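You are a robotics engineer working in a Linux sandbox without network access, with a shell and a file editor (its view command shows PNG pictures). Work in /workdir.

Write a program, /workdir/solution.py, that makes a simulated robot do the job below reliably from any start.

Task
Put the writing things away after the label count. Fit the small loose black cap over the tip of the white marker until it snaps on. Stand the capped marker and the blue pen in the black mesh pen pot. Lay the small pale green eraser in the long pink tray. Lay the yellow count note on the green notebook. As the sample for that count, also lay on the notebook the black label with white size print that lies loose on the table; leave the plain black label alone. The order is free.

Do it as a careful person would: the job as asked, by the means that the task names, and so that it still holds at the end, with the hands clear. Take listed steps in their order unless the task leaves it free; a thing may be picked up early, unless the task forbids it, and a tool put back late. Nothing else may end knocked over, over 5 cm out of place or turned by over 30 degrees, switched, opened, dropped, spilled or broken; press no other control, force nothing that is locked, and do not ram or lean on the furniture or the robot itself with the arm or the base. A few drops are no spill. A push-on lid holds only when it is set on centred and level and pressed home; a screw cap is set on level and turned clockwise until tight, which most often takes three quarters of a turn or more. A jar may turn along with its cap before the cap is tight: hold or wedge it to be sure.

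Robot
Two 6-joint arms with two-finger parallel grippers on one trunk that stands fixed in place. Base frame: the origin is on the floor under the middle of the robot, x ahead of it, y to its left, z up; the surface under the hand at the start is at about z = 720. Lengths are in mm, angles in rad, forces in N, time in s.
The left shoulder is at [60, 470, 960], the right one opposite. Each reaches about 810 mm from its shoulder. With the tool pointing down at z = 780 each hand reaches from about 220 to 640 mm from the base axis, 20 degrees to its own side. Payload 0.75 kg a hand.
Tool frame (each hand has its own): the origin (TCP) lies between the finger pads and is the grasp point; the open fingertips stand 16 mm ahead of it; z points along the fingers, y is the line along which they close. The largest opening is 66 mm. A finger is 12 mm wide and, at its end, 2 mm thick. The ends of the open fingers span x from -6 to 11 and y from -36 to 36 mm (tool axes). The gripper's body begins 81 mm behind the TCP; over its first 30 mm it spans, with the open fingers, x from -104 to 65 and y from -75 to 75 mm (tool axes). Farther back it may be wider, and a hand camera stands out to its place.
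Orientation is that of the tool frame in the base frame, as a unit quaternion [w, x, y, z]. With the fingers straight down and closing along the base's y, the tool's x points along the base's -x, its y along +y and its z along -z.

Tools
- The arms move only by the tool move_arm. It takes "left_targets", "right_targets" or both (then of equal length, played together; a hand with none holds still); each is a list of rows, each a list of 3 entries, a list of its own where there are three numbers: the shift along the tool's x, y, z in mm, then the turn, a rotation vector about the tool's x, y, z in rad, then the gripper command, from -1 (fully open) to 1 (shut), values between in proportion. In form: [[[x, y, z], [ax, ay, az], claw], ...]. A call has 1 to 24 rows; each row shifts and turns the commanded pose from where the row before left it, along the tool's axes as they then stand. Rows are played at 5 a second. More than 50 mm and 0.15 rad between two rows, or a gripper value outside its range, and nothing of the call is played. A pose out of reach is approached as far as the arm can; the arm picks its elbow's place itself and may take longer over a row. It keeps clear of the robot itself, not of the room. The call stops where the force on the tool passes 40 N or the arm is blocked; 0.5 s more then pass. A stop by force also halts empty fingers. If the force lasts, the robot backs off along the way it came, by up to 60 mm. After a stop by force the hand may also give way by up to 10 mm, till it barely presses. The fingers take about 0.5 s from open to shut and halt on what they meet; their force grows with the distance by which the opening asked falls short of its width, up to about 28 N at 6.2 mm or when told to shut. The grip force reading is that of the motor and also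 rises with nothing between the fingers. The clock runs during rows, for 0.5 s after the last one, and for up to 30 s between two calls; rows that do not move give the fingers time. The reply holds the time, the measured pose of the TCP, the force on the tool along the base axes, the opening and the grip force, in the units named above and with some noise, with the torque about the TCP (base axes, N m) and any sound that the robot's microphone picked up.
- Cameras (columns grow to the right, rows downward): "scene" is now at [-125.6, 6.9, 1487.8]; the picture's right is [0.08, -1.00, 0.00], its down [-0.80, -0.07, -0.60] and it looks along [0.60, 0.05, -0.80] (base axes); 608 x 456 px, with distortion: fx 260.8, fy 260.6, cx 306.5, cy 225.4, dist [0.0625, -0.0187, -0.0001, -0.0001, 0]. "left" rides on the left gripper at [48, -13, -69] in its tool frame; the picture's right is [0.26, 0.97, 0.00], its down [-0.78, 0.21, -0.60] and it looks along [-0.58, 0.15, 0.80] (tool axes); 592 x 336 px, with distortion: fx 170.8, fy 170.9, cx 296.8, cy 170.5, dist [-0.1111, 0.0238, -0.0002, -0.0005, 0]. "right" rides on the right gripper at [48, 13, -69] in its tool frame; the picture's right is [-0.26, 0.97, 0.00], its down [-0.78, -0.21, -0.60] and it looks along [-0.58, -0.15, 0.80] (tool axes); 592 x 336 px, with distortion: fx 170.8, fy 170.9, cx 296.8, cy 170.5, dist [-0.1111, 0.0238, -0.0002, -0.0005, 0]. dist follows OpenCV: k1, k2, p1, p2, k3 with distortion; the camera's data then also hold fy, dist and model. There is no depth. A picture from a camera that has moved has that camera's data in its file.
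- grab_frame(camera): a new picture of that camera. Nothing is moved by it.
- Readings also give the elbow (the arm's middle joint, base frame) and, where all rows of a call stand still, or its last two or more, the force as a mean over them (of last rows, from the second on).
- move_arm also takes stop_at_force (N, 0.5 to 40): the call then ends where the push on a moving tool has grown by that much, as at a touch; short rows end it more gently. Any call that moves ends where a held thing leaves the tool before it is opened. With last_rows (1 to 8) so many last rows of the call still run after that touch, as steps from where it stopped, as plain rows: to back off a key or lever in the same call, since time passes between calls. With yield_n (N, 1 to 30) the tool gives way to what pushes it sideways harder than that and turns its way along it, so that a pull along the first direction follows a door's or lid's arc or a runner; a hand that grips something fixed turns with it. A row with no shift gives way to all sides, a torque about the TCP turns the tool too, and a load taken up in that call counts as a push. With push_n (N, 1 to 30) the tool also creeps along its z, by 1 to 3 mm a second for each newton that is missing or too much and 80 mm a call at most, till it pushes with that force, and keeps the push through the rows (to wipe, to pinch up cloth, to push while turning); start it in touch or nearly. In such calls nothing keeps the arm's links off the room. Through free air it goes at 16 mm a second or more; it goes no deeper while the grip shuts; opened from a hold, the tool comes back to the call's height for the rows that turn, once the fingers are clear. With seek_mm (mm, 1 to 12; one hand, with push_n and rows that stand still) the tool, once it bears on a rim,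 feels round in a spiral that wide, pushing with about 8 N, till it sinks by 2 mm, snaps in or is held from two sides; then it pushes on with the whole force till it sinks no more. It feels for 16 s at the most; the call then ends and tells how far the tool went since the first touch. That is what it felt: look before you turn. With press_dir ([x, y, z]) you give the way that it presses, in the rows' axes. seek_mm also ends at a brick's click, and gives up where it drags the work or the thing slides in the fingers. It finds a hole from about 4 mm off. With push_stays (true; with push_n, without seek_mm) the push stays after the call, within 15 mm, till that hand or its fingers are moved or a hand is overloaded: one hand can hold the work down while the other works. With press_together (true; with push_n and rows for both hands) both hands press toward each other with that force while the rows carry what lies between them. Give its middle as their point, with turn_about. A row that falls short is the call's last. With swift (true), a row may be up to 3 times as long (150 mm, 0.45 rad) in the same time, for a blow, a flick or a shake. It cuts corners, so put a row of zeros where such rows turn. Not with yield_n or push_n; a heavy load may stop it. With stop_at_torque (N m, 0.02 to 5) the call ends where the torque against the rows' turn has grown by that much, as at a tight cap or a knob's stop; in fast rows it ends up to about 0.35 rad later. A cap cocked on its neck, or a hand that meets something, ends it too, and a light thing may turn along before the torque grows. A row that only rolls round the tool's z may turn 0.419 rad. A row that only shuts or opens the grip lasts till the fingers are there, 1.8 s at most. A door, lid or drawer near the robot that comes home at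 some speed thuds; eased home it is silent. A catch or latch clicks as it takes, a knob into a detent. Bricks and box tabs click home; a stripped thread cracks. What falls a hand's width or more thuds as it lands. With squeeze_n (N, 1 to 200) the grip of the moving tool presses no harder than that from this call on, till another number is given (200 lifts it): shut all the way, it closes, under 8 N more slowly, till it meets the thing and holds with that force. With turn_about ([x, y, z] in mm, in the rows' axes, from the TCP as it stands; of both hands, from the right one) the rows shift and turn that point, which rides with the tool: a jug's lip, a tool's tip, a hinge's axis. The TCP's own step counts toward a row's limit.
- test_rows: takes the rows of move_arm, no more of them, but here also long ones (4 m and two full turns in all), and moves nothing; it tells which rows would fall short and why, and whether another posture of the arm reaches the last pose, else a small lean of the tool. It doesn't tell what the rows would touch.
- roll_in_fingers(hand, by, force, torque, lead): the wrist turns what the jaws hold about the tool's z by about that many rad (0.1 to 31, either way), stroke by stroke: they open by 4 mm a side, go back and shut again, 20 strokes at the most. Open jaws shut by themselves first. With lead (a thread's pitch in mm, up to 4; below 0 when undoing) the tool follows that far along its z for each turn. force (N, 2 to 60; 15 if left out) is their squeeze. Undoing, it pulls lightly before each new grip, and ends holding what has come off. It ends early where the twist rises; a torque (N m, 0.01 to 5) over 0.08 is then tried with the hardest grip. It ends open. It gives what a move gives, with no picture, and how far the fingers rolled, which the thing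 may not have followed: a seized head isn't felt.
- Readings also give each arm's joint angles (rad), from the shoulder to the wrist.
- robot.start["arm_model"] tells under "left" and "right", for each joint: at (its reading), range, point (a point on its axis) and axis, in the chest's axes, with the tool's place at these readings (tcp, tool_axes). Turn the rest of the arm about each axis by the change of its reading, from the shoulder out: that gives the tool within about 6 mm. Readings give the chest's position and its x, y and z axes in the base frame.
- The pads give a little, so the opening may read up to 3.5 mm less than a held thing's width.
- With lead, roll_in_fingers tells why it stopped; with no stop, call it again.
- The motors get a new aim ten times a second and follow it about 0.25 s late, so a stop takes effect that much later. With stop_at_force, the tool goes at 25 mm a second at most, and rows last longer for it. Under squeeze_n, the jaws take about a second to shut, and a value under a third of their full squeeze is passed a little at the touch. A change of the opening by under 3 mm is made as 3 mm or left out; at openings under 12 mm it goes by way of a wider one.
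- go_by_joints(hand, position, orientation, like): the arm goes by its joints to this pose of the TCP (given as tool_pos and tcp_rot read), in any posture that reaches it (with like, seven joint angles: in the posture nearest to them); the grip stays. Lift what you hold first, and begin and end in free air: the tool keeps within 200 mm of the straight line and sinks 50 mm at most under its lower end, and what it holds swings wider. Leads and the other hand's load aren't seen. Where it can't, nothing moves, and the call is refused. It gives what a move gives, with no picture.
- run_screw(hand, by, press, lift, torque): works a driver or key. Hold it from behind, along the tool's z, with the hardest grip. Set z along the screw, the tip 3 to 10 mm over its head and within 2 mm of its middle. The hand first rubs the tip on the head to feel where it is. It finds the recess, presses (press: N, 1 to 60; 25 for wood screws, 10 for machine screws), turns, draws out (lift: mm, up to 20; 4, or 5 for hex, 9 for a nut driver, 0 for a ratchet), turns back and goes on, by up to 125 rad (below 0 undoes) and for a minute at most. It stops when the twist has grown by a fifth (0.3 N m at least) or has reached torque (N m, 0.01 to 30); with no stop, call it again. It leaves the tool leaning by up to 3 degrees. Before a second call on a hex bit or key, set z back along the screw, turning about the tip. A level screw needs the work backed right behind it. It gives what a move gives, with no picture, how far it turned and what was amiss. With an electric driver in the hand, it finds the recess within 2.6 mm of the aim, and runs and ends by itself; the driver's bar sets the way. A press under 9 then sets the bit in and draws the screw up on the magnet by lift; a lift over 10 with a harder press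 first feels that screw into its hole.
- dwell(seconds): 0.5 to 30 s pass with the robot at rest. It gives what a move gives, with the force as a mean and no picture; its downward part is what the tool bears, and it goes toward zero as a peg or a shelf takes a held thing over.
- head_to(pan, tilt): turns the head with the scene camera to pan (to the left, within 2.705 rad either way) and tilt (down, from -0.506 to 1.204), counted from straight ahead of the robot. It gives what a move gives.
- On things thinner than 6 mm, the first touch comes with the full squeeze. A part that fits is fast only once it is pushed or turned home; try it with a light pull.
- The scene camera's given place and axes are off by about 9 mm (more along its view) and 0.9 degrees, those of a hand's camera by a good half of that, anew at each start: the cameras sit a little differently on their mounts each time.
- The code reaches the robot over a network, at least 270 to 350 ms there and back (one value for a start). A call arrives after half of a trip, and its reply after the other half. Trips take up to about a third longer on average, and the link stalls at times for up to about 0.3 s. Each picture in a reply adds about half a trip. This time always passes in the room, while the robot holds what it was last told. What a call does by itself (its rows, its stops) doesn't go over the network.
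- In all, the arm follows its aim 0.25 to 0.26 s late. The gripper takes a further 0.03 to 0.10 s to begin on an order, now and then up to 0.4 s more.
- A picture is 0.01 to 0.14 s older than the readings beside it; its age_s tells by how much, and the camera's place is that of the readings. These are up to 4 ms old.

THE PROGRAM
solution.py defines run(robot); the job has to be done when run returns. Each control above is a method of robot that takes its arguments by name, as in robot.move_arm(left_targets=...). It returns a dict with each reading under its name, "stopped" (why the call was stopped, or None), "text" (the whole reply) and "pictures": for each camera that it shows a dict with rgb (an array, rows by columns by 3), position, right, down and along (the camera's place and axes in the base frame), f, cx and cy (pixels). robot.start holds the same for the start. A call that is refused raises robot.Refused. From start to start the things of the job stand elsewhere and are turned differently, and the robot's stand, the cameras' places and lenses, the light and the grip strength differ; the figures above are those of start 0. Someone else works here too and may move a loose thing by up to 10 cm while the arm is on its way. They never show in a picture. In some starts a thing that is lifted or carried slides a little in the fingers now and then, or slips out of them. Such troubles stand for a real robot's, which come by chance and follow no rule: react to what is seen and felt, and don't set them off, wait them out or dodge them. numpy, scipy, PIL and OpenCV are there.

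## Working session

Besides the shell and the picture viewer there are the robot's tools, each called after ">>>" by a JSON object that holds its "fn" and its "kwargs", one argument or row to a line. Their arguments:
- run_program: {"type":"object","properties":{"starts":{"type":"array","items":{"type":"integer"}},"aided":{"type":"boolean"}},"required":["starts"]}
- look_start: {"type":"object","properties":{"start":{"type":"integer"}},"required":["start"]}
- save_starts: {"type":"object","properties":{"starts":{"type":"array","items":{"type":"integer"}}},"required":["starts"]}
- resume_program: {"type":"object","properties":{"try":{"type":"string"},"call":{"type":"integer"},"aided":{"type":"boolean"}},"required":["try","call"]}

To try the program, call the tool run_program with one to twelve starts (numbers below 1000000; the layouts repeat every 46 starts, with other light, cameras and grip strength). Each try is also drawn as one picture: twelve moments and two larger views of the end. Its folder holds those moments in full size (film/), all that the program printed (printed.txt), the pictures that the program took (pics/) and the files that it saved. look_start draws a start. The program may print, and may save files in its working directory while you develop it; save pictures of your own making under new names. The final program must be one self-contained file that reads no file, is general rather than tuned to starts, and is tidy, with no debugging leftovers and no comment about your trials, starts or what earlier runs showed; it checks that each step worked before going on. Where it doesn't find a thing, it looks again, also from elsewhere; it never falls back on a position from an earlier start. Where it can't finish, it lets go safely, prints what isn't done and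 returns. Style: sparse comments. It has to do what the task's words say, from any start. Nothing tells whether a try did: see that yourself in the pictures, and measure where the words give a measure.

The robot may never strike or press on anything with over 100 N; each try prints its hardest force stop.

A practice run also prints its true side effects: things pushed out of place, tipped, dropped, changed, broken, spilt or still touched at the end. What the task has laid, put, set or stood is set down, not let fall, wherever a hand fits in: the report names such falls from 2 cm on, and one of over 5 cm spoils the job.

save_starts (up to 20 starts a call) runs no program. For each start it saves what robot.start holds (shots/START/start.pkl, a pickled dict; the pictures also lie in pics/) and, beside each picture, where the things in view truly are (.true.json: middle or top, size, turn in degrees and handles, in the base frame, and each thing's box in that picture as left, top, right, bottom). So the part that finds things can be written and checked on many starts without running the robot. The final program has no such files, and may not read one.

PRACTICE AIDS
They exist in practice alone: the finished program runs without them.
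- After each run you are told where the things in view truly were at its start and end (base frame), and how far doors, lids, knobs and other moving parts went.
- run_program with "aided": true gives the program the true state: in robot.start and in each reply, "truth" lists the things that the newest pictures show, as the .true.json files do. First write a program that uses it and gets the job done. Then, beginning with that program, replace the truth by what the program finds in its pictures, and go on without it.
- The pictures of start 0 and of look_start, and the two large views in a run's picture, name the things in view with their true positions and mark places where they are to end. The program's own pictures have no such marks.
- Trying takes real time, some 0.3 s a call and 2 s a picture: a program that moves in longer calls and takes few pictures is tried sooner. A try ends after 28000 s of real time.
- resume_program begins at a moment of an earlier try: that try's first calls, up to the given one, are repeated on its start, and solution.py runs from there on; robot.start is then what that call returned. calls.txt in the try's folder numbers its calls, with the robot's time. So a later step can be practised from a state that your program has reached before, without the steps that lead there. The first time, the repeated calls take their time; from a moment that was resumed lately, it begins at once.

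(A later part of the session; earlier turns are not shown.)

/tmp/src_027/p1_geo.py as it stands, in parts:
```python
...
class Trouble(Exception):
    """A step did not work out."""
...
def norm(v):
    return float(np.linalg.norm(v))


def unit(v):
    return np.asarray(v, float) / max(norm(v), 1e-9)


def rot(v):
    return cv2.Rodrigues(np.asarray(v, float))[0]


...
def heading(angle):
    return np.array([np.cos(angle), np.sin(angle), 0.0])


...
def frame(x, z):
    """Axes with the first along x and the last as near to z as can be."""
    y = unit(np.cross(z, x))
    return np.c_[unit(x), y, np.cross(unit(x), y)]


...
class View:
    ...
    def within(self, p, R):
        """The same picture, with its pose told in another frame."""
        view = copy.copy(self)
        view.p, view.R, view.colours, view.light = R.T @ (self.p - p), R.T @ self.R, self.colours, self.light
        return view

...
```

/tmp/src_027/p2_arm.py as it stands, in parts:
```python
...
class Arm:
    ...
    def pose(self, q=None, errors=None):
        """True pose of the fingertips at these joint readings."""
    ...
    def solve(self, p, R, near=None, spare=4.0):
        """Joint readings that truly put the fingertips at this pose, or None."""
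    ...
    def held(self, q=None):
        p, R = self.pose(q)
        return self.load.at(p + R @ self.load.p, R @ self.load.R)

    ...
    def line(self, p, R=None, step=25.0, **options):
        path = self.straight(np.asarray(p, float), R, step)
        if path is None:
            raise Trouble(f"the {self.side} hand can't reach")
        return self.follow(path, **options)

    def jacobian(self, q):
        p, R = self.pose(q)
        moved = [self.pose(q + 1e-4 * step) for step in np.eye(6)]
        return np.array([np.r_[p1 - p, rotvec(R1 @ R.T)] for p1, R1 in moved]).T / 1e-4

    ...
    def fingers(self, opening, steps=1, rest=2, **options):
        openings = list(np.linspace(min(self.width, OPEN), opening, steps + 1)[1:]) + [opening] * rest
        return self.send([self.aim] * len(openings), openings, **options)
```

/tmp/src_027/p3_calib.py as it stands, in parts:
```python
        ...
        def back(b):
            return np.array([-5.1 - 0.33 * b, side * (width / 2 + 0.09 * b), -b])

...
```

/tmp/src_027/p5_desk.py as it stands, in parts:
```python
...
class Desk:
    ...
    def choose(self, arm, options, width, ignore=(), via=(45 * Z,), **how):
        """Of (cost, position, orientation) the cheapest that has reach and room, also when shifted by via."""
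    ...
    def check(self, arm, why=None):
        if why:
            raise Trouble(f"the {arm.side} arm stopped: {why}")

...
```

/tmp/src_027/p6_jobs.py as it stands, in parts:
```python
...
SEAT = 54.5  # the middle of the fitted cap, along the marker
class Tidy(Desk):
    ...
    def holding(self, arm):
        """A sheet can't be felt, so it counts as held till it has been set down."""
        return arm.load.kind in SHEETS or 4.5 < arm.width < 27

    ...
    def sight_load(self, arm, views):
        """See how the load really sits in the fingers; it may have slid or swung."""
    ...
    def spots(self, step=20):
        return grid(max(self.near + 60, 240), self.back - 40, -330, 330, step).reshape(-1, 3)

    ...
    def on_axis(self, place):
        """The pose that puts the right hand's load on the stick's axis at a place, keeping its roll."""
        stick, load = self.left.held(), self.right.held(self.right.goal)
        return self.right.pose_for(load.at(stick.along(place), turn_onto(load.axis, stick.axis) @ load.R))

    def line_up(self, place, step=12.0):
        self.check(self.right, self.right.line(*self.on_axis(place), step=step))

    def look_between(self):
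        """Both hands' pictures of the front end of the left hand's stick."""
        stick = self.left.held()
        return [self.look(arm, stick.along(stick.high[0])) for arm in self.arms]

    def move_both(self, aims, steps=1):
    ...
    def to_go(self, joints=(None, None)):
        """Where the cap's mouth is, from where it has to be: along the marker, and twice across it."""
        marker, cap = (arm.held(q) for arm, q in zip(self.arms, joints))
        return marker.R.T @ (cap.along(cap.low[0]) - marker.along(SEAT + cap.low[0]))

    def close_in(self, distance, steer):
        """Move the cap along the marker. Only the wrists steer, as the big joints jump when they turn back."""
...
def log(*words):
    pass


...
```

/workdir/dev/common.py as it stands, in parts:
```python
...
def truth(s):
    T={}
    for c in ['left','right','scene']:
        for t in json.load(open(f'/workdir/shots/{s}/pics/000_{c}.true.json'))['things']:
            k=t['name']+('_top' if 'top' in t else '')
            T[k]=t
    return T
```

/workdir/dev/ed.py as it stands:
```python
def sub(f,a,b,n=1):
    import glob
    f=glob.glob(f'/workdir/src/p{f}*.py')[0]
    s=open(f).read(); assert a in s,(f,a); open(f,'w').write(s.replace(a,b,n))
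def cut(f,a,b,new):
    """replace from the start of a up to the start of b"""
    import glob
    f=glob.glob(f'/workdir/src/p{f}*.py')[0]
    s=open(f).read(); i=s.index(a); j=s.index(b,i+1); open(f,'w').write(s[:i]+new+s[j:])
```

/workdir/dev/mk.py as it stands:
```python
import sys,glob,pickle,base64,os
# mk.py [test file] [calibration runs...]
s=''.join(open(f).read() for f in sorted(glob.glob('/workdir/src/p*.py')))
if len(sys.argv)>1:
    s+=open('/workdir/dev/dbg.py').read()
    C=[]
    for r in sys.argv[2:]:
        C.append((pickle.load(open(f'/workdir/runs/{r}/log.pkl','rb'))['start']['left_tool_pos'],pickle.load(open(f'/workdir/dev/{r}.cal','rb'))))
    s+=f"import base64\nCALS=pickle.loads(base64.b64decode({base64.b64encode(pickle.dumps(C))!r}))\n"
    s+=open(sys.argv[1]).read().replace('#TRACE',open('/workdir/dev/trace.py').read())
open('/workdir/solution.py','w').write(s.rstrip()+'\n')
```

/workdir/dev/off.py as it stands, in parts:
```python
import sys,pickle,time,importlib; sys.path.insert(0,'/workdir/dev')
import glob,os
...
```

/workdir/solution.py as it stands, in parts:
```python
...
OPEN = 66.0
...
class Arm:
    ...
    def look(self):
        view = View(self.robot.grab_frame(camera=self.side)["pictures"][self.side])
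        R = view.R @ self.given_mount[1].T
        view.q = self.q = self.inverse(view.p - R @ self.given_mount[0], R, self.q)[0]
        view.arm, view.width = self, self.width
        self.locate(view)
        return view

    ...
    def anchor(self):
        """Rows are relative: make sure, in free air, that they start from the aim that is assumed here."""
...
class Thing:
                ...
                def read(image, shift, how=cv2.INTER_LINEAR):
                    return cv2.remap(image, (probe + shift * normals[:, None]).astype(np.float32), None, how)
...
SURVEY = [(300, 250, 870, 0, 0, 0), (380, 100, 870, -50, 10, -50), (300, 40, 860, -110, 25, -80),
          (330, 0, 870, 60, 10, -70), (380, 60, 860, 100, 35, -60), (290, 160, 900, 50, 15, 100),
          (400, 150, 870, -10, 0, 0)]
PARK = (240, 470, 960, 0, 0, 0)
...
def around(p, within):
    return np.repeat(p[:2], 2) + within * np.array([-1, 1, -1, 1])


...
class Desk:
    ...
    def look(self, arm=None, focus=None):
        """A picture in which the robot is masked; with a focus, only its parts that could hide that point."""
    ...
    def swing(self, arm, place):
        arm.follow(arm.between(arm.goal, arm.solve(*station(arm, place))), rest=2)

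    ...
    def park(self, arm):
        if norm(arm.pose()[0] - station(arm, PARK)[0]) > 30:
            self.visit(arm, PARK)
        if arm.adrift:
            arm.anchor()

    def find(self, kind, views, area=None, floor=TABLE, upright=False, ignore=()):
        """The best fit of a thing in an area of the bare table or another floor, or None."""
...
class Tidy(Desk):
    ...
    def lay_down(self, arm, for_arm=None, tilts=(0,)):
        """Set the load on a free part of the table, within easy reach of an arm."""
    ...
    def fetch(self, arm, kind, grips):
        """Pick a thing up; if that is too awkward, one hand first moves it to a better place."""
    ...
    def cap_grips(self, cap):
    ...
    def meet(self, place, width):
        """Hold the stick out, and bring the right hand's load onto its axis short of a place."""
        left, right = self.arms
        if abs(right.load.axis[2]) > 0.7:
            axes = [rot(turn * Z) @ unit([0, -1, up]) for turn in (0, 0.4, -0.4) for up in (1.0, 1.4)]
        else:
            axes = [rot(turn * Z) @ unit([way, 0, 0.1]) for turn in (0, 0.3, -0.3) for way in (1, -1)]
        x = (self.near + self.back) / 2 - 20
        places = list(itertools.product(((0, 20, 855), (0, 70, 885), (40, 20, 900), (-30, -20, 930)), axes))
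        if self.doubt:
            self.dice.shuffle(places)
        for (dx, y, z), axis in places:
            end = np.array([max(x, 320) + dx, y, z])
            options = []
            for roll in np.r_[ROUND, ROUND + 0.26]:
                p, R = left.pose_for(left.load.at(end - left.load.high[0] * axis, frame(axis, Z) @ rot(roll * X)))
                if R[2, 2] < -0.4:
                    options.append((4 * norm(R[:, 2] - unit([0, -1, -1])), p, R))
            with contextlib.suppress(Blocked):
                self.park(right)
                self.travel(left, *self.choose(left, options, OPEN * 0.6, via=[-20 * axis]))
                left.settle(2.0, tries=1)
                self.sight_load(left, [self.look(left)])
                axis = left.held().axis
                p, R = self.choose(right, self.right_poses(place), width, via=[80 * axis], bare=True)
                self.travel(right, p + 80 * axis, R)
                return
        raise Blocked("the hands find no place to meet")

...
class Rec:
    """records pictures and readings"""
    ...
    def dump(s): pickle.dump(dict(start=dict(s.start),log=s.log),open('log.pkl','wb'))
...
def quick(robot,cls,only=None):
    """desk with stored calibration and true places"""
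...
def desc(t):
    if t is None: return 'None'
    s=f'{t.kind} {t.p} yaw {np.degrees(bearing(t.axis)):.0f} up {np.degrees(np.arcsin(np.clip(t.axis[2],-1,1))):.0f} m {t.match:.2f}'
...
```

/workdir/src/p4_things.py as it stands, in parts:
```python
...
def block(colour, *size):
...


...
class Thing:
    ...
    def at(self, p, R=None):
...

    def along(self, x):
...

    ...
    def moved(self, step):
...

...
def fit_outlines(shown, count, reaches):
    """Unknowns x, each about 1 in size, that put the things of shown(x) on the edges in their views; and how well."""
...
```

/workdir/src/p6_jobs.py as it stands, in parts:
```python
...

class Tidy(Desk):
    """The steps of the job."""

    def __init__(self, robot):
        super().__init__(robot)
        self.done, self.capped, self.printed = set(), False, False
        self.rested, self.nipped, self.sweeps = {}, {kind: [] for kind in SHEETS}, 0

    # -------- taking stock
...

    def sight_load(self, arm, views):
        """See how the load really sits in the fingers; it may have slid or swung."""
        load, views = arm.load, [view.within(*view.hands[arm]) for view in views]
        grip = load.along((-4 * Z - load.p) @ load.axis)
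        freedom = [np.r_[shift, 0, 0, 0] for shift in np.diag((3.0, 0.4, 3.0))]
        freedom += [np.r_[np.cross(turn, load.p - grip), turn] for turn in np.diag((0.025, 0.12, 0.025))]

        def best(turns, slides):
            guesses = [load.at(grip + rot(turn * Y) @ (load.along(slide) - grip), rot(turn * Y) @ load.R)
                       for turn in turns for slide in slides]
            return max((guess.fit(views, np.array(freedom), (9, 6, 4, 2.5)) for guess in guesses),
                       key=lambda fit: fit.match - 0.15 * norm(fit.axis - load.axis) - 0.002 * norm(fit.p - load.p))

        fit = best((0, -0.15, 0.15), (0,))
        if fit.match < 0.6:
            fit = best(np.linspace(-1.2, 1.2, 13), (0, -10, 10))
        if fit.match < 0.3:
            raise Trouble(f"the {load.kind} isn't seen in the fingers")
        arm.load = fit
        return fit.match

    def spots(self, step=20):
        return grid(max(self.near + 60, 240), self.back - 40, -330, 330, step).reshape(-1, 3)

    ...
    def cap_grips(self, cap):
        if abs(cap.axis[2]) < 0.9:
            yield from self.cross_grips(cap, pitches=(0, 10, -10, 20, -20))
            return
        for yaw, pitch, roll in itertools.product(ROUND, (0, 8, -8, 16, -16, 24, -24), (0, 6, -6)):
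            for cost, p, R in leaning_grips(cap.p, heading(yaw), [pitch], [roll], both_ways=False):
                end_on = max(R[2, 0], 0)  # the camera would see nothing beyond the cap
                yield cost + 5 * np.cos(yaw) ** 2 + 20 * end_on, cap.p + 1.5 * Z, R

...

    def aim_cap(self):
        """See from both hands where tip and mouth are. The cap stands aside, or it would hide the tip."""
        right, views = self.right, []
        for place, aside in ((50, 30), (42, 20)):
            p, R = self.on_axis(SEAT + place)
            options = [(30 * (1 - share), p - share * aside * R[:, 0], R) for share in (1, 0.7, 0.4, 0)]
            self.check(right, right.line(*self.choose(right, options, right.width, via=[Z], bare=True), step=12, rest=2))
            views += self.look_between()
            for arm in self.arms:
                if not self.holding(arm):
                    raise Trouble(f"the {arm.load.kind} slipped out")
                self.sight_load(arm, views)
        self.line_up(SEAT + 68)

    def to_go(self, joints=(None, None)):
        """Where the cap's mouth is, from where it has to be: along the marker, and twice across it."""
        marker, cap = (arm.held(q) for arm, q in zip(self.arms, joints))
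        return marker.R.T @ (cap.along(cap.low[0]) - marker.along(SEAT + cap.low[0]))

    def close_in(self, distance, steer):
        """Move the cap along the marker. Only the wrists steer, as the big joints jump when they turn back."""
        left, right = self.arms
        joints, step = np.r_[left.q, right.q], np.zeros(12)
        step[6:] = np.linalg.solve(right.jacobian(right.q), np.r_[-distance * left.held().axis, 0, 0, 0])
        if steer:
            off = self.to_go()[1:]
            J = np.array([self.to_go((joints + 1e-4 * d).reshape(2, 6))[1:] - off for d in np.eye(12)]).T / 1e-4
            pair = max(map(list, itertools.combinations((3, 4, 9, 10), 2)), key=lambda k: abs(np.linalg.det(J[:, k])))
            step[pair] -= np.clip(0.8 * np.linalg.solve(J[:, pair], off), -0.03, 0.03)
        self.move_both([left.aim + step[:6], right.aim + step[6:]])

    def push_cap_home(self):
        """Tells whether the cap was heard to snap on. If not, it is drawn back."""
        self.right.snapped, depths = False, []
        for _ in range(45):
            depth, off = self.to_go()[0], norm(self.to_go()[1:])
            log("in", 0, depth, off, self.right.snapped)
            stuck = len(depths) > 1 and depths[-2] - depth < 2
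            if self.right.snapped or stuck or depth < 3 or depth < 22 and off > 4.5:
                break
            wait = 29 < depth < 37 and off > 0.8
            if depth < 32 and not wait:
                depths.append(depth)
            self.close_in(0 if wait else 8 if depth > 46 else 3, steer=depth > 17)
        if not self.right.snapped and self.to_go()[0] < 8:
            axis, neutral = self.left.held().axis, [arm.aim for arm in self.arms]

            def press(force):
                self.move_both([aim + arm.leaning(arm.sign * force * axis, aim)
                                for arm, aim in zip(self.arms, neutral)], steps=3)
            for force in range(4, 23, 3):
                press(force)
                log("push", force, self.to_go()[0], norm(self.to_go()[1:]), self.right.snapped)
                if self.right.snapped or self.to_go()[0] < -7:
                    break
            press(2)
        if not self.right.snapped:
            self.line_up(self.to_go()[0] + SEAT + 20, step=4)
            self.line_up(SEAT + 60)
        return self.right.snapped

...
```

```bash
cd /workdir; cat > /tmp/e2.py <<'E'
import sys; sys.path.insert(0,'/workdir/dev')
from ed import *
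cut(6,'    def sight_load(self','    def spots(','''    def sight_load(self, arm, views):
        """See how the load really sits in the fingers; it may have slid or swung."""
        load, views = arm.load, [view.within(*view.hands[arm]) for view in views]
        grip, freedom = pinch(load), play(load)

        def best(turns, slides):
            guesses = [load.at(grip + rot(turn * Y) @ (load.along(slide) - grip), rot(turn * Y) @ load.R)
                       for turn in turns for slide in slides]
            return max((guess.fit(views, freedom, (9, 6, 4, 2.5)) for guess in guesses),
                       key=lambda fit: fit.match - 0.15 * norm(fit.axis - load.axis) - 0.002 * norm(fit.p - load.p))

        fit = best((0, -0.15, 0.15), (0,))
        if fit.match < 0.6:
            fit = best(np.linspace(-1.2, 1.2, 13), (0, -10, 10))
        if fit.match < 0.3:
            raise Trouble(f"the {load.kind} isn't seen in the fingers")
        arm.load = fit
        return fit.match

''')
sub(6,'''class Tidy(Desk):''','''def pinch(load):
    """Where the fingers hold a load, in their own frame."""
    return load.along((-4 * Z - load.p) @ load.axis)


def play(load):
    """Likely shifts and turns of a load in the fingers."""
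    turns = np.diag((0.025, 0.12, 0.025))
    return np.block([[np.diag((3.0, 0.4, 3.0)), np.zeros((3, 3))], [np.cross(turns, load.p - pinch(load)), turns]])


class Tidy(Desk):''')
cut(6,'    def aim_cap(self','    def to_go(','''    def sight_both(self, views):
        """Fit both loads at once, with what the arms' readings disagree by. Blur changes how thick each looks."""
        plays = [play(arm.load) for arm in self.arms]

        def loads(x):
            return [arm.load.moved(step @ freedom) for arm, step, freedom in zip(self.arms, (x[:6], x[6:12]), plays)]

        def shown(x):
            pairs = []
            for view, (arm, load, girth) in itertools.product(views, zip(self.arms, loads(x), 1 + 0.1 * x[15:])):
                p, R = view.hands[arm]
                shift = 0 if arm is view.arm else 4 * arm.sign * x[12:15]
                pairs.append((view, load.at(p + R @ load.p + shift, R @ load.R * [1, girth, girth])))
            return pairs

        x, match = fit_outlines(shown, 17, (9, 6, 4, 2.5))
        log("both", match, 4 * x[12:15])
        marker, cap = loads(x)
        return match, marker.at(marker.p + 4 * x[12:15] @ self.left.pose()[1]), cap

    def aim_cap(self):
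        """See from both hands where tip and mouth are. The cap stands aside, or it would hide the tip."""
        left, right = self.arms
        views = []
        for place, aside in ((38, 32), (29, 22)):
            p, R = self.on_axis(SEAT + place)
            away = unit(np.cross(left.held().axis, np.cross(left.held().axis, R[:, 0])))
            options = [(aside - shift, p + shift * away, R) for shift in (aside, 17)]
            options.append((40, *self.on_axis(SEAT + 40)))
            self.check(right, right.line(*self.choose(right, options, right.width, via=[Z], bare=True), step=12, rest=2))
            views += self.look_between()
        for arm in self.arms:
            if not self.holding(arm):
                raise Trouble(f"the {arm.load.kind} slipped out")
        fits = [self.sight_both(views)]
        if fits[0][0] < 0.72:
            for arm in self.arms:
                self.sight_load(arm, views)
            fits.append(self.sight_both(views))
        _, left.load, right.load = max(fits, key=lambda fit: fit[0])
        log("aimed", left.held(), right.held())
        self.line_up(SEAT + 68)

''')
cut(6,'    def close_in(','        if not self.right.snapped and self.to_go()[0] < 8','''    def close_in(self, distance, aside=None):
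        """Move the cap along the marker. Only the wrists steer, as the big joints jump when they turn back."""
        left, right = self.arms
        joints, step = np.r_[left.q, right.q], np.zeros(12)
        step[6:] = np.linalg.solve(right.jacobian(right.q), np.r_[-distance * left.held().axis, 0, 0, 0])
        if aside is not None:
            off = self.to_go()[1:]
            J = np.array([self.to_go((joints + 1e-4 * d).reshape(2, 6))[1:] - off for d in np.eye(12)]).T / 1e-4
            pair = max(map(list, itertools.combinations((3, 4, 9, 10), 2)), key=lambda k: abs(np.linalg.det(J[:, k])))
            step[pair] += np.clip(0.7 * np.linalg.solve(J[:, pair], aside - off), -0.03, 0.03)
        self.move_both([left.aim + step[:6], right.aim + step[6:]])

    def feel_round(self):
        """The cone bears on the cap's rim: find the shift that lets it in."""
        start = self.to_go()
        for turn, reach in itertools.product(np.arange(6) * np.pi / 3, (2.5, 2.5)):
            self.close_in(0, start[1:] + reach * heading(turn)[:2])
            log("round", self.to_go())
            if self.to_go()[0] < start[0] - 2.5:
                return self.to_go()[1:]
        return None

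    def push_cap_home(self):
        """Tells whether the cap was heard to snap on. If not, it is drawn back."""
        self.right.snapped, depths, aside, waits = False, [], np.zeros(2), 6
        for _ in range(45):
            depth, off = self.to_go()[0], norm(self.to_go()[1:] - aside)
            log("in", 0, depth, off, self.right.snapped)
            if self.right.snapped or depth < 3 or depth < 22 and off > 4.5:
                break
            if len(depths) > 1 and depths[-2] - depth < 2:
                depths, aside = [], self.feel_round() if depth > 8 and not aside.any() else None
                if aside is None:
                    break
            elif 29 < depth < 37 and off > 0.9 and waits:
                waits -= 1
                self.close_in(0, aside)
            else:
                depths += [depth] * int(depth < 32)
                self.close_in(8 if depth > 46 else 3, aside if depth > 17 else None)
''')
sub(6,'''                end_on = max(R[2, 0], 0)  # the camera would see nothing beyond the cap
                yield cost + 5 * np.cos(yaw) ** 2 + 20 * end_on, cap.p + 1.5 * Z, R''','''                yield cost + 5 * np.cos(yaw) ** 2, cap.p + 1.5 * Z, R''')
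sub(6,'log("aimed", left.held(), right.held())','log("aimed", left.load.p, left.load.axis * 100, right.load.p, right.load.axis * 100)')
E
python3 /tmp/e2.py; cat dev/dbg.py | head -60
```

```text
import pickle
np.set_printoptions(precision=1,suppress=True,linewidth=200)
def TT(rep):
    return {x['name']+('_top' if 'top' in x else ''):x for x in rep['truth']}
class Rec:
    """records pictures and readings"""
    def __init__(s,r): s._r=r; s.start=r.start; s.Refused=r.Refused; s.log=[]; s.truth=TT(r.start) if 'truth' in r.start else {}
    def __getattr__(s,n):
        def f(**kw):
            rep=getattr(s._r,n)(**kw); s.log.append((n,kw,dict(rep)))
            if rep.get('truth'): s.truth.update(TT(rep))
            return rep
        return f
    def dump(s): pickle.dump(dict(start=dict(s.start),log=s.log),open('log.pkl','wb'))
def loadcal(robot,A):
    c=min(CALS,key=lambda c:norm(np.array(c[0])-robot.start['left_tool_pos']))[1]
    for s,a in A.items(): a.errors,a.mount=c[s]
    return c
def st(a,tag=''):
    p,R=a.pose(); g,G=a.pose(a.goal)
    ex=[l for l in a.reply['text'].split('\n') if not l.startswith(('time','left_','right_','chest','head','left joints','right joints'))]
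    print(tag,a.side[0],'t',a.reply['time'],'p',p,'err',p-g,np.degrees(rotvec(R@G.T)),'F',a.force,'w',a.width,a.grip,*ex)
def tr(robot,n):
    t=robot.truth[n]; print('   ',n,t['centre'],t.get('own_corners',''),t.get('lies_open',''),t.get('tilt',''),t.get('top_z',''))
def sheet(robot,a,n,tag=''):
    a.look(); t=robot.truth[n]; c=np.array(t['own_corners']); e=[norm(c[i]-c[i-1]) for i in range(4)]
    print('   ',tag,t['centre'],'edges',np.array(e),'open',t['lies_open'],'top',t['top_z'],'w',a.width,a.grip)
    k=int(np.argmax(e)); return c.mean(0),bearing(c[k]-c[k-1])
NAMES={'marker':'marker pen','pen':'pen','cap':'marker cap','pot':'pen pot','eraser':'eraser','note':'count note','label':'lone size label','notebook':'notebook','tray':'long pink tray'}
def quick(robot,cls,only=None):
    """desk with stored calibration and true places"""
    d=cls(robot); c=loadcal(robot,{'left':d.left,'right':d.right}); T=robot.truth; d.G=c['gauge']
    for k,n in NAMES.items():
        t=c['truth'][n]; m=resting(k,upright=k in('cap','pot'))
        d.things[k]=m.at(at_height(t['centre']+d.G,m.p[2]),rot(np.radians(t.get('yaw',20)+{'marker':90,'pen':180}.get(k,0))*Z)@m.R)
    d.near=d.things['note'].p[0]-270; d.back=d.near+325; d.end=500
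    d.fence(d.things['note'].p[1]-180)
    return d
def snum(robot): 
    import os; return int(os.getcwd().split('start')[-1].split('_')[0])
```

```bash
cd /workdir; cat > /tmp/e3.py <<'E'
import sys; sys.path.insert(0,'/workdir/dev')
from ed import *
sub(6,'''            away = unit(np.cross(left.held().axis, np.cross(left.held().axis, R[:, 0])))
''','''            away = -frame(left.held().axis, R[:, 0] + R[:, 2])[:, 2]
''')
sub(6,'for turn in (0, 0.3, -0.3) for way in (1, -1)]','for turn in (-0.5, -0.2, -0.8) for way in (1, -1)]')
E
python3 /tmp/e3.py; cat > dev/t.py <<'E'


#TRACE
def true_off(d,r):
    m,c=r.truth['marker pen'],r.truth['marker cap']; v=np.array(c['centre'])-m['centre']
    return f'v {v} |{norm(v):.1f}| vt {np.degrees(np.arccos(v[2]/norm(v))):.0f} tilts {m["tilt"]} {c["tilt"]}'
def miss(d,r):
    d.look(d.right); m,c=d.left.held(),d.right.held(); T=r.truth
    log('MISS',(np.array(T['marker cap']['centre'])-T['marker pen']['centre']-(c.p-m.p))@m.R)
def attempt(d,r,tag,inject=None):
    d.meet(SEAT,d.right.width); d.aim_cap(); miss(d,r)
    if inject is not None: d.left.load=d.left.load.at(d.left.load.p+d.left.load.R@inject)
    ok=d.push_cap_home(); log('RESULT',tag,ok,d.to_go(),true_off(d,r))
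    if ok:
        for x in (8,16,25,35): d.line_up(SEAT+x,step=3)
        d.line_up(SEAT+70); log('pulled',d.right.width,true_off(d,r))
    return ok
def run(robot):
    ROB[0]=r=Rec(robot); d=quick(r,Tidy); d.printed=True; left,right=d.arms
    s=int(robot.start['left_tool_pos'][0]*10); rng=np.random.default_rng(s)
    try:
        for a in d.arms: a.anchor(); a.opening=OPEN; d.swing(a,PARK)
        for a in d.arms:
            for place in SURVEY[:3]+[PARK]: d.swing(a,place)
        d.fetch(left,'marker',d.offering_grips)
        want=(0.3,0,-0.4)[s%3]
        def grips(cap):
            for c,p,R in d.cap_grips(cap): yield c*0.3+40*abs(R[2,0]-want),p,R
        d.park(left)
        d.fetch(right,'cap',grips); log('LEAN',right.load.axis)
        attempt(d,r,'plain'); d.doubt=2
        attempt(d,r,'inject',np.r_[0,3.0*heading(rng.uniform(0,7))[:2]])
        d.doubt=0; d.park(left); d.lay_down(right,tilts=(0.9,))
        v=[d.look(right)]; del d.things['cap']; d.park(right); v.append(d.look())
        c=np.array(r.truth['marker cap']['centre']); log('LIES',r.truth['marker cap'])
        d.things['cap']=d.find('cap',v,around(c,40)); log('FOUND',desc(d.things['cap']))
        d.fetch(right,'cap',d.any_grips); log('LEAN',right.load.axis)
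        for k in range(3):
            if attempt(d,r,'cross'): break
            d.doubt+=1; right.load=right.load.at(right.load.p,right.load.R@rot(np.pi*Z))
    except Trouble as e: log('FAIL',e)
    finally: r.dump()
E
cat > /tmp/caps.py <<'E'
import sys,re,glob
for f in sorted(sum([glob.glob(f'runs/{r}_*/dbg.txt') for r in sys.argv[1:]],[])):
    out=None; print(f)
    for l in open(f):
        w=l.split()[1:]
        if not w: continue
        if w[0] in('FAIL','LEAN','STOP','MISS','both','aimed','FOUND'): print(l.rstrip()[:150])
        if w[0]=='push_cap_home': out=[l.split('|')[0][1:]]; continue
        if out is not None:
            if w[0]=='in':
                if float(w[2])<38: out.append(f'{float(w[2]):.0f}/{float(w[3]):.1f}'+('*' if w[4]=='True' else ''))
            elif w[0]=='round': out.append('o%.0f'%float(re.findall(r'-?[\d.]+',l.split('round')[1])[0]))
            elif w[0]=='push': out.append(f'F{w[1]}:{float(w[2]):.0f}/{float(w[3]):.1f}'+('*' if w[4]=='True' else ''))
            elif w[0] in('meet','withdraw','recover','RESULT'): print('  ',*out,w[0],*(w[1:3]+w[-6:])*(w[0]=='RESULT')); out=None
E
python3 dev/mk.py dev/t.py 005_start{0,1,4,9,11,16}; python3 -c "import ast;ast.parse(open('solution.py').read())"
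```

```text
(no output)
```

>>> {"fn": "run_program", "kwargs": {
  "starts": [0,1,4,9,11,16],
  "aided": true
}}

```text
start 0: the program ran to its end; ended at 280 s after 145 calls; force stops 0; side effects: marker is still touched; marker/cap is still touched; picture: runs/028_start0/film.png
truly, at the start (base frame, mm): marker pen middle [464.0, -51.0, 727.0], turned -90.0 degrees; pen pot top [447.0, -298.0, 724.0], turned 97.0 degrees; pen middle [323.0, 41.0, 725.0], turned -172.0 degrees; eraser middle [372.0, -435.0, 723.0], turned 3.0 degrees; pen tray top [531.0, -348.0, 724.0], turned 89.0 degrees; count note middle [500.0, -40.0, 720.0], its own corners [[471.0, -27.0, 721.0], [486.0, -68.0, 720.0], [529.0, -53.0, 721.0], [515.0, -12.0, 721.0]], 100% lying open; notebook middle [412.0, 297.0, 726.0], turned 27.0 degrees; lone size label middle [460.0, -150.0, 721.0], its own corners [[446.0, -148.0, 721.0], [451.0, -161.0, 721.0], [474.0, -152.0, 721.0], [469.0, -139.0, 721.0]], 100% lying open; pen pot middle [447.0, -298.0, 769.0], turned 97.0 degrees; marker cap middle [339.0, -180.0, 736.0], turned -90.0 degrees; long pink tray middle [531.0, -348.0, 725.0], turned 89.0 degrees; xxxl size label middle [592.0, 82.0, 728.0], its own corners [[598.0, 94.0, 730.0], [586.0, 93.0, 725.0], [585.0, 70.0, 726.0], [598.0, 70.0, 733.0]], 100% lying open; tape tag middle [583.0, -140.0, 721.0], turned -72.0 degrees; square number 8 tub middle [650.0, 106.0, 756.0], turned -90.0 degrees; filled mailing bag middle [620.0, -513.0, 765.0]
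truly, at the end (base frame, mm): marker pen middle [261.0, 468.0, 964.0], turned 91.0 degrees; pen middle [323.0, 41.0, 725.0], turned -172.0 degrees; eraser middle [372.0, -435.0, 723.0], turned 3.0 degrees; count note middle [501.0, -41.0, 721.0], its own corners [[472.0, -27.0, 722.0], [485.0, -69.0, 722.0], [529.0, -56.0, 720.0], [516.0, -14.0, 720.0]], 100% lying open; notebook middle [412.0, 297.0, 726.0], turned 27.0 degrees; lone size label middle [460.0, -150.0, 721.0], its own corners [[446.0, -148.0, 721.0], [451.0, -161.0, 721.0], [474.0, -152.0, 721.0], [469.0, -139.0, 721.0]], 100% lying open; marker cap middle [365.0, -27.0, 889.0], turned -121.0 degrees; tape tag middle [583.0, -140.0, 721.0], turned -72.0 degrees; pen pot middle [447.0, -298.0, 769.0], turned 97.0 degrees; xxxl size label middle [592.0, 82.0, 728.0], its own corners [[598.0, 94.0, 730.0], [586.0, 93.0, 725.0], [585.0, 70.0, 726.0], [598.0, 70.0, 733.0]], 100% lying open; xxxl size label middle [598.0, 74.0, 729.0], its own corners [[594.0, 87.0, 727.0], [607.0, 85.0, 731.0], [603.0, 61.0, 731.0], [590.0, 63.0, 728.0]], 100% lying open; xxxl size label middle [599.0, 76.0, 728.0], its own corners [[609.0, 67.0, 730.0], [612.0, 81.0, 730.0], [590.0, 85.0, 725.0], [587.0, 72.0, 725.0]], 100% lying open; xxxl size label middle [606.0, 65.0, 727.0], its own corners [[615.0, 75.0, 728.0], [602.0, 78.0, 726.0], [597.0, 55.0, 726.0], [610.0, 52.0, 727.0]], 100% lying open; xxxl size label middle [619.0, 57.0, 730.0], its own corners [[630.0, 66.0, 730.0], [632.0, 53.0, 730.0], [609.0, 48.0, 729.0], [606.0, 62.0, 731.0]], 100% lying open; xxxl size label middle [620.0, 61.0, 729.0], its own corners [[633.0, 56.0, 728.0], [631.0, 70.0, 730.0], [608.0, 67.0, 731.0], [609.0, 53.0, 728.0]], 100% lying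 open; xxl size label middle [601.0, 98.0, 727.0], its own corners [[603.0, 84.0, 726.0], [590.0, 90.0, 725.0], [599.0, 112.0, 728.0], [612.0, 106.0, 728.0]], 100% lying open

start 1: the program ran to its end; ended at 567 s after 287 calls; force stops 0; side effects: marker is still touched; marker/cap is still touched; picture: runs/028_start1/film.png
truly, at the start (base frame, mm): marker pen middle [414.0, -1.0, 727.0], turned -90.0 degrees; pen middle [254.0, -47.0, 725.0], turned -36.0 degrees; eraser middle [288.0, -375.0, 723.0], turned -33.0 degrees; pen tray top [470.0, -281.0, 724.0], turned 84.0 degrees; count note middle [450.0, 10.0, 720.0], its own corners [[421.0, 23.0, 721.0], [436.0, -18.0, 720.0], [479.0, -3.0, 721.0], [465.0, 38.0, 721.0]], 100% lying open; notebook middle [293.0, 278.0, 726.0], turned -131.0 degrees; lone size label middle [410.0, -100.0, 721.0], its own corners [[396.0, -98.0, 721.0], [401.0, -111.0, 721.0], [424.0, -102.0, 721.0], [419.0, -89.0, 721.0]], 100% lying open; long pink tray middle [470.0, -281.0, 725.0], turned 84.0 degrees; xxxl size label middle [542.0, 132.0, 728.0], its own corners [[548.0, 144.0, 730.0], [536.0, 144.0, 725.0], [535.0, 120.0, 726.0], [548.0, 120.0, 733.0]], 100% lying open; xxxl size label middle [548.0, 124.0, 729.0], its own corners [[544.0, 137.0, 727.0], [557.0, 135.0, 731.0], [553.0, 111.0, 731.0], [540.0, 113.0, 728.0]], 100% lying open; xxxl size label middle [556.0, 115.0, 727.0], its own corners [[565.0, 126.0, 728.0], [552.0, 128.0, 726.0], [547.0, 105.0, 726.0], [560.0, 102.0, 727.0]], 100% lying open; xxxl size label middle [550.0, 164.0, 729.0], its own corners [[559.0, 174.0, 730.0], [545.0, 177.0, 729.0], [541.0, 153.0, 728.0], [554.0, 151.0, 730.0]], 100% lying open; xxxl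 size label middle [569.0, 107.0, 730.0], its own corners [[580.0, 117.0, 730.0], [582.0, 103.0, 730.0], [559.0, 98.0, 729.0], [556.0, 112.0, 731.0]], 100% lying open; xxxl size label middle [561.0, 157.0, 732.0], its own corners [[548.0, 155.0, 733.0], [557.0, 144.0, 734.0], [575.0, 160.0, 730.0], [565.0, 171.0, 731.0]], 100% lying open; xxxl size label middle [571.0, 125.0, 730.0], its own corners [[580.0, 136.0, 729.0], [585.0, 123.0, 729.0], [563.0, 115.0, 732.0], [558.0, 128.0, 731.0]], 100% lying open; filled mailing bag middle [570.0, -463.0, 765.0]
truly, at the end (base frame, mm): marker pen middle [254.0, 27.0, 929.0], turned -141.0 degrees; pen pot top [291.0, -198.0, 724.0], turned 174.0 degrees; pen middle [254.0, -47.0, 725.0], turned -36.0 degrees; count note middle [450.0, 4.0, 721.0], its own corners [[421.0, 16.0, 722.0], [436.0, -25.0, 722.0], [479.0, -9.0, 720.0], [464.0, 32.0, 720.0]], 100% lying open; notebook middle [293.0, 278.0, 726.0], turned -131.0 degrees; lone size label middle [410.0, -100.0, 721.0], its own corners [[396.0, -98.0, 721.0], [401.0, -111.0, 721.0], [424.0, -102.0, 721.0], [419.0, -89.0, 721.0]], 100% lying open; marker cap middle [317.0, -40.0, 945.0], turned 54.0 degrees; pen pot middle [291.0, -198.0, 769.0], turned 174.0 degrees; long pink tray middle [470.0, -281.0, 725.0], turned 84.0 degrees; square number 8 tub middle [599.0, 157.0, 756.0], turned -90.0 degrees; number 7 tub middle [678.0, -134.0, 742.0], turned -101.0 degrees; clear plastic bag middle [704.0, -1.0, 752.0]

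start 4: the program ran to its end; ended at 225 s after 118 calls; force stops 0; side effects: marker is still touched; marker/cap is still touched; picture: runs/028_start4/film.png
truly, at the start (base frame, mm): marker pen middle [364.0, -1.0, 727.0], turned -90.0 degrees; pen pot top [331.0, -185.0, 724.0], turned -98.0 degrees; pen middle [225.0, -52.0, 725.0], turned -180.0 degrees; eraser middle [233.0, -240.0, 723.0], turned 125.0 degrees; pen tray top [415.0, -316.0, 724.0], turned 89.0 degrees; count note middle [400.0, 10.0, 720.0], its own corners [[371.0, 23.0, 721.0], [386.0, -18.0, 720.0], [429.0, -3.0, 721.0], [415.0, 38.0, 721.0]], 100% lying open; notebook middle [261.0, 254.0, 726.0], turned -80.0 degrees; lone size label middle [360.0, -100.0, 721.0], its own corners [[346.0, -98.0, 721.0], [351.0, -111.0, 721.0], [374.0, -102.0, 721.0], [369.0, -89.0, 721.0]], 100% lying open; pen pot middle [331.0, -185.0, 769.0], turned -98.0 degrees; xxxl size label middle [492.0, 132.0, 728.0], its own corners [[498.0, 144.0, 730.0], [486.0, 143.0, 725.0], [485.0, 120.0, 726.0], [498.0, 120.0, 733.0]], 100% lying open; long pink tray middle [415.0, -316.0, 725.0], turned 89.0 degrees; xxxl size label middle [498.0, 124.0, 729.0], its own corners [[494.0, 137.0, 727.0], [507.0, 135.0, 731.0], [503.0, 111.0, 731.0], [490.0, 113.0, 728.0]], 100% lying open; marker cap middle [239.0, -130.0, 736.0], turned -90.0 degrees; xxxl size label middle [500.0, 164.0, 729.0], its own corners [[509.0, 174.0, 730.0], [495.0, 177.0, 729.0], [491.0, 153.0, 728.0], [504.0, 151.0, 730.0]], 100% lying open; xxxl size label middle [511.0, 157.0, 732.0], its own corners [[498.0, 155.0, 733.0], [507.0, 144.0, 734.0], [525.0, 160.0, 730.0], [515.0, 171.0, 731.0]], 100% lying open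; xxxl size label middle [519.0, 107.0, 730.0], its own corners [[530.0, 116.0, 730.0], [532.0, 103.0, 730.0], [509.0, 98.0, 729.0], [506.0, 112.0, 731.0]], 100% lying open
truly, at the end (base frame, mm): marker pen middle [253.0, 470.0, 969.0], turned 96.0 degrees; pen pot top [331.0, -185.0, 724.0], turned -98.0 degrees; pen middle [225.0, -52.0, 725.0], turned -180.0 degrees; eraser middle [233.0, -240.0, 723.0], turned 125.0 degrees; pen tray top [415.0, -316.0, 724.0], turned 89.0 degrees; count note middle [401.0, 16.0, 721.0], its own corners [[372.0, 29.0, 722.0], [386.0, -12.0, 722.0], [430.0, 2.0, 720.0], [416.0, 44.0, 720.0]], 100% lying open; notebook middle [261.0, 254.0, 726.0], turned -80.0 degrees; lone size label middle [360.0, -100.0, 721.0], its own corners [[346.0, -98.0, 721.0], [351.0, -111.0, 721.0], [374.0, -102.0, 721.0], [369.0, -89.0, 721.0]], 100% lying open; marker cap middle [370.0, -12.0, 939.0], turned 53.0 degrees; pen pot middle [331.0, -185.0, 769.0], turned -98.0 degrees; tape tag middle [483.0, -90.0, 721.0], turned -72.0 degrees; stray blank label middle [552.0, -58.0, 721.0], its own corners [[540.0, -65.0, 721.0], [552.0, -72.0, 721.0], [564.0, -50.0, 721.0], [551.0, -44.0, 721.0]], 100% lying open; xxxl size label middle [498.0, 124.0, 729.0], its own corners [[494.0, 137.0, 727.0], [507.0, 135.0, 731.0], [503.0, 111.0, 731.0], [490.0, 113.0, 728.0]], 100% lying open; xxxl size label middle [506.0, 115.0, 727.0], its own corners [[515.0, 125.0, 728.0], [502.0, 128.0, 726.0], [497.0, 105.0, 726.0], [510.0, 102.0, 727.0]], 100% lying open; xxxl size label middle [519.0, 107.0, 730.0], its own corners [[530.0, 116.0, 730.0], [532.0, 103.0, 730.0], [509.0, 98.0, 729.0], [506.0, 112.0, 731.0]], 100% lying open; xxxl size label middle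 [492.0, 132.0, 728.0], its own corners [[498.0, 144.0, 730.0], [486.0, 143.0, 725.0], [485.0, 120.0, 726.0], [498.0, 120.0, 733.0]], 100% lying open

start 9: the program ran to its end; ended at 230 s after 127 calls; force stops 0; side effects: marker is still touched; marker/cap is still touched; picture: runs/028_start9/film.png
truly, at the start (base frame, mm): marker pen middle [414.0, 49.0, 727.0], turned -90.0 degrees; pen pot top [340.0, -219.0, 724.0], turned 81.0 degrees; pen middle [371.0, 0.0, 725.0], turned 166.0 degrees; eraser middle [291.0, -114.0, 723.0], turned -132.0 degrees; pen tray top [475.0, -235.0, 724.0], turned -90.0 degrees; count note middle [450.0, 60.0, 720.0], its own corners [[421.0, 73.0, 721.0], [436.0, 32.0, 720.0], [479.0, 47.0, 721.0], [465.0, 88.0, 721.0]], 100% lying open; notebook middle [289.0, 330.0, 726.0], turned -113.0 degrees; lone size label middle [410.0, -50.0, 721.0], its own corners [[396.0, -48.0, 721.0], [401.0, -61.0, 721.0], [424.0, -52.0, 721.0], [419.0, -39.0, 721.0]], 100% lying open; pen pot middle [340.0, -219.0, 769.0], turned 81.0 degrees; marker cap middle [289.0, -80.0, 736.0], turned -90.0 degrees; xxxl size label middle [542.0, 182.0, 728.0], its own corners [[548.0, 194.0, 730.0], [536.0, 193.0, 725.0], [535.0, 170.0, 726.0], [548.0, 170.0, 733.0]], 100% lying open; xxxl size label middle [555.0, 236.0, 730.0], its own corners [[559.0, 222.0, 731.0], [568.0, 232.0, 733.0], [552.0, 249.0, 728.0], [542.0, 239.0, 728.0]], 100% lying open; xxxl size label middle [569.0, 157.0, 730.0], its own corners [[580.0, 166.0, 730.0], [582.0, 153.0, 730.0], [559.0, 148.0, 729.0], [556.0, 162.0, 731.0]], 100% lying open; square number 8 tub middle [600.0, 206.0, 756.0], turned -90.0 degrees; xxxl size label middle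 [581.0, 184.0, 730.0], its own corners [[581.0, 198.0, 729.0], [593.0, 191.0, 728.0], [580.0, 170.0, 731.0], [568.0, 178.0, 732.0]], 100% lying open; xxxl size label middle [585.0, 236.0, 731.0], its own corners [[571.0, 237.0, 731.0], [579.0, 249.0, 732.0], [599.0, 235.0, 731.0], [591.0, 224.0, 730.0]], 100% lying open
truly, at the end (base frame, mm): marker pen middle [264.0, 469.0, 966.0], turned 91.0 degrees; pen pot top [340.0, -219.0, 724.0], turned 81.0 degrees; pen middle [371.0, 0.0, 725.0], turned 166.0 degrees; eraser middle [291.0, -114.0, 723.0], turned -132.0 degrees; pen tray top [475.0, -235.0, 724.0], turned -90.0 degrees; count note middle [451.0, 66.0, 721.0], its own corners [[422.0, 79.0, 722.0], [436.0, 38.0, 722.0], [480.0, 52.0, 720.0], [466.0, 94.0, 720.0]], 100% lying open; notebook middle [289.0, 330.0, 726.0], turned -113.0 degrees; lone size label middle [410.0, -50.0, 721.0], its own corners [[396.0, -48.0, 721.0], [401.0, -61.0, 721.0], [424.0, -52.0, 721.0], [419.0, -39.0, 721.0]], 100% lying open; marker cap middle [288.0, -61.0, 1000.0], turned 75.0 degrees; pen pot middle [340.0, -219.0, 769.0], turned 81.0 degrees; long pink tray middle [475.0, -235.0, 725.0], turned -90.0 degrees; tape tag middle [533.0, -40.0, 721.0], turned -72.0 degrees; stray blank label middle [602.0, -8.0, 721.0], its own corners [[590.0, -15.0, 721.0], [602.0, -22.0, 721.0], [614.0, 0.0, 721.0], [601.0, 6.0, 721.0]], 100% lying open

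start 11: the program ran to its end; ended at 401 s after 207 calls; force stops 0; side effects: marker is still touched; marker/cap is still touched; picture: runs/028_start11/film.png
truly, at the start (base frame, mm): marker pen middle [464.0, -51.0, 727.0], turned -90.0 degrees; pen pot top [289.0, -277.0, 724.0], turned 14.0 degrees; pen middle [368.0, -130.0, 725.0], turned -7.0 degrees; eraser middle [279.0, -431.0, 723.0], turned -145.0 degrees; pen tray top [526.0, -335.0, 724.0], turned -90.0 degrees; count note middle [500.0, -40.0, 720.0], its own corners [[471.0, -27.0, 721.0], [486.0, -68.0, 720.0], [529.0, -53.0, 721.0], [515.0, -12.0, 721.0]], 100% lying open; notebook middle [425.0, 212.0, 726.0], turned 10.0 degrees; lone size label middle [460.0, -150.0, 721.0], its own corners [[446.0, -148.0, 721.0], [451.0, -161.0, 721.0], [474.0, -152.0, 721.0], [469.0, -139.0, 721.0]], 100% lying open; pen pot middle [289.0, -277.0, 769.0], turned 14.0 degrees; long pink tray middle [526.0, -335.0, 725.0], turned -90.0 degrees; marker cap middle [339.0, -180.0, 736.0], turned -90.0 degrees; filled mailing bag middle [620.0, -513.0, 765.0]; tape tag middle [583.0, -140.0, 721.0], turned -72.0 degrees; xxxl size label middle [592.0, 82.0, 728.0], its own corners [[598.0, 94.0, 730.0], [586.0, 94.0, 725.0], [585.0, 70.0, 726.0], [598.0, 70.0, 733.0]], 100% lying open; xxxl size label middle [598.0, 74.0, 729.0], its own corners [[594.0, 87.0, 727.0], [607.0, 85.0, 731.0], [603.0, 61.0, 731.0], [590.0, 63.0, 728.0]], 100% lying open; xxxl size label middle [606.0, 65.0, 727.0], its own corners [[615.0, 76.0, 728.0], [602.0, 78.0, 726.0], [597.0, 55.0, 726.0], [610.0, 52.0, 727.0]], 100% lying open
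truly, at the end (base frame, mm): marker pen middle [315.0, 54.0, 850.0], turned -135.0 degrees; pen pot top [289.0, -277.0, 724.0], turned 14.0 degrees; pen middle [368.0, -130.0, 725.0], turned -7.0 degrees; eraser middle [279.0, -431.0, 723.0], turned -145.0 degrees; notebook middle [425.0, 212.0, 726.0], turned 10.0 degrees; marker cap middle [383.0, 9.0, 854.0], turned -120.0 degrees; xxxl size label middle [592.0, 82.0, 728.0], its own corners [[598.0, 94.0, 730.0], [586.0, 94.0, 725.0], [585.0, 70.0, 726.0], [598.0, 70.0, 733.0]], 100% lying open; tape tag middle [583.0, -140.0, 721.0], turned -72.0 degrees; xxxl size label middle [605.0, 136.0, 730.0], its own corners [[609.0, 122.0, 731.0], [618.0, 132.0, 733.0], [602.0, 149.0, 728.0], [592.0, 139.0, 728.0]], 100% lying open; pen pot middle [289.0, -277.0, 769.0], turned 14.0 degrees; xxxl size label middle [657.0, 57.0, 732.0], its own corners [[662.0, 70.0, 735.0], [671.0, 59.0, 733.0], [652.0, 45.0, 730.0], [643.0, 56.0, 731.0]], 100% lying open; square number 8 tub middle [649.0, 107.0, 756.0], turned -90.0 degrees; xxxl size label middle [655.0, 96.0, 730.0], its own corners [[647.0, 86.0, 729.0], [642.0, 99.0, 728.0], [664.0, 107.0, 731.0], [669.0, 94.0, 733.0]], 100% lying open; xxxl size label middle [658.0, 121.0, 730.0], its own corners [[652.0, 134.0, 730.0], [645.0, 122.0, 727.0], [665.0, 109.0, 731.0], [672.0, 121.0, 732.0]], 100% lying open; xxxl size label middle [651.0, 152.0, 732.0], its own corners [[664.0, 158.0, 732.0], [653.0, 166.0, 730.0], [639.0, 146.0, 731.0], [650.0, 139.0, 733.0]], 100% lying open; long pink tray middle [526.0, -335.0, 725.0], turned -90.0 degrees

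start 16: the program ran to its end; ended at 232 s after 124 calls; force stops 0; side effects: marker is still touched; marker/cap is still touched; picture: runs/028_start16/film.png
truly, at the start (base frame, mm): marker pen middle [414.0, -51.0, 727.0], turned -90.0 degrees; pen pot top [382.0, -324.0, 724.0], turned -95.0 degrees; pen middle [247.0, -59.0, 725.0], turned 179.0 degrees; eraser middle [349.0, -405.0, 723.0], turned 104.0 degrees; pen tray top [475.0, -335.0, 724.0], turned -90.0 degrees; count note middle [450.0, -40.0, 720.0], its own corners [[421.0, -27.0, 721.0], [436.0, -68.0, 720.0], [479.0, -53.0, 721.0], [465.0, -12.0, 721.0]], 100% lying open; notebook middle [353.0, 130.0, 726.0], turned -13.0 degrees; lone size label middle [410.0, -150.0, 721.0], its own corners [[396.0, -148.0, 721.0], [401.0, -161.0, 721.0], [424.0, -152.0, 721.0], [419.0, -139.0, 721.0]], 100% lying open; pen pot middle [382.0, -324.0, 769.0], turned -95.0 degrees; marker cap middle [289.0, -180.0, 736.0], turned -90.0 degrees; long pink tray middle [475.0, -335.0, 725.0], turned -90.0 degrees; tape tag middle [533.0, -140.0, 721.0], turned -72.0 degrees; filled mailing bag middle [570.0, -513.0, 765.0]; xxxl size label middle [542.0, 82.0, 728.0], its own corners [[548.0, 94.0, 730.0], [536.0, 93.0, 725.0], [535.0, 70.0, 726.0], [548.0, 70.0, 733.0]], 100% lying open; square number 8 tub middle [600.0, 106.0, 756.0], turned -90.0 degrees
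truly, at the end (base frame, mm): marker pen middle [258.0, 470.0, 970.0], turned 100.0 degrees; pen pot top [382.0, -324.0, 724.0], turned -95.0 degrees; pen middle [247.0, -59.0, 725.0], turned 179.0 degrees; pen tray top [475.0, -335.0, 724.0], turned -90.0 degrees; count note middle [450.0, -40.0, 721.0], its own corners [[421.0, -27.0, 722.0], [436.0, -68.0, 722.0], [479.0, -53.0, 720.0], [465.0, -12.0, 720.0]], 100% lying open; notebook middle [353.0, 130.0, 726.0], turned -13.0 degrees; lone size label middle [410.0, -150.0, 721.0], its own corners [[396.0, -148.0, 721.0], [401.0, -161.0, 721.0], [424.0, -152.0, 721.0], [419.0, -139.0, 721.0]], 100% lying open; marker cap middle [285.0, -63.0, 970.0], turned -97.0 degrees; pen pot middle [382.0, -324.0, 769.0], turned -95.0 degrees; tape tag middle [533.0, -140.0, 721.0], turned -72.0 degrees; xxxl size label middle [542.0, 82.0, 728.0], its own corners [[548.0, 94.0, 730.0], [536.0, 93.0, 725.0], [535.0, 70.0, 726.0], [548.0, 70.0, 733.0]], 100% lying open; long pink tray middle [475.0, -335.0, 725.0], turned -90.0 degrees; square number 8 tub middle [600.0, 106.0, 756.0], turned -90.0 degrees
```

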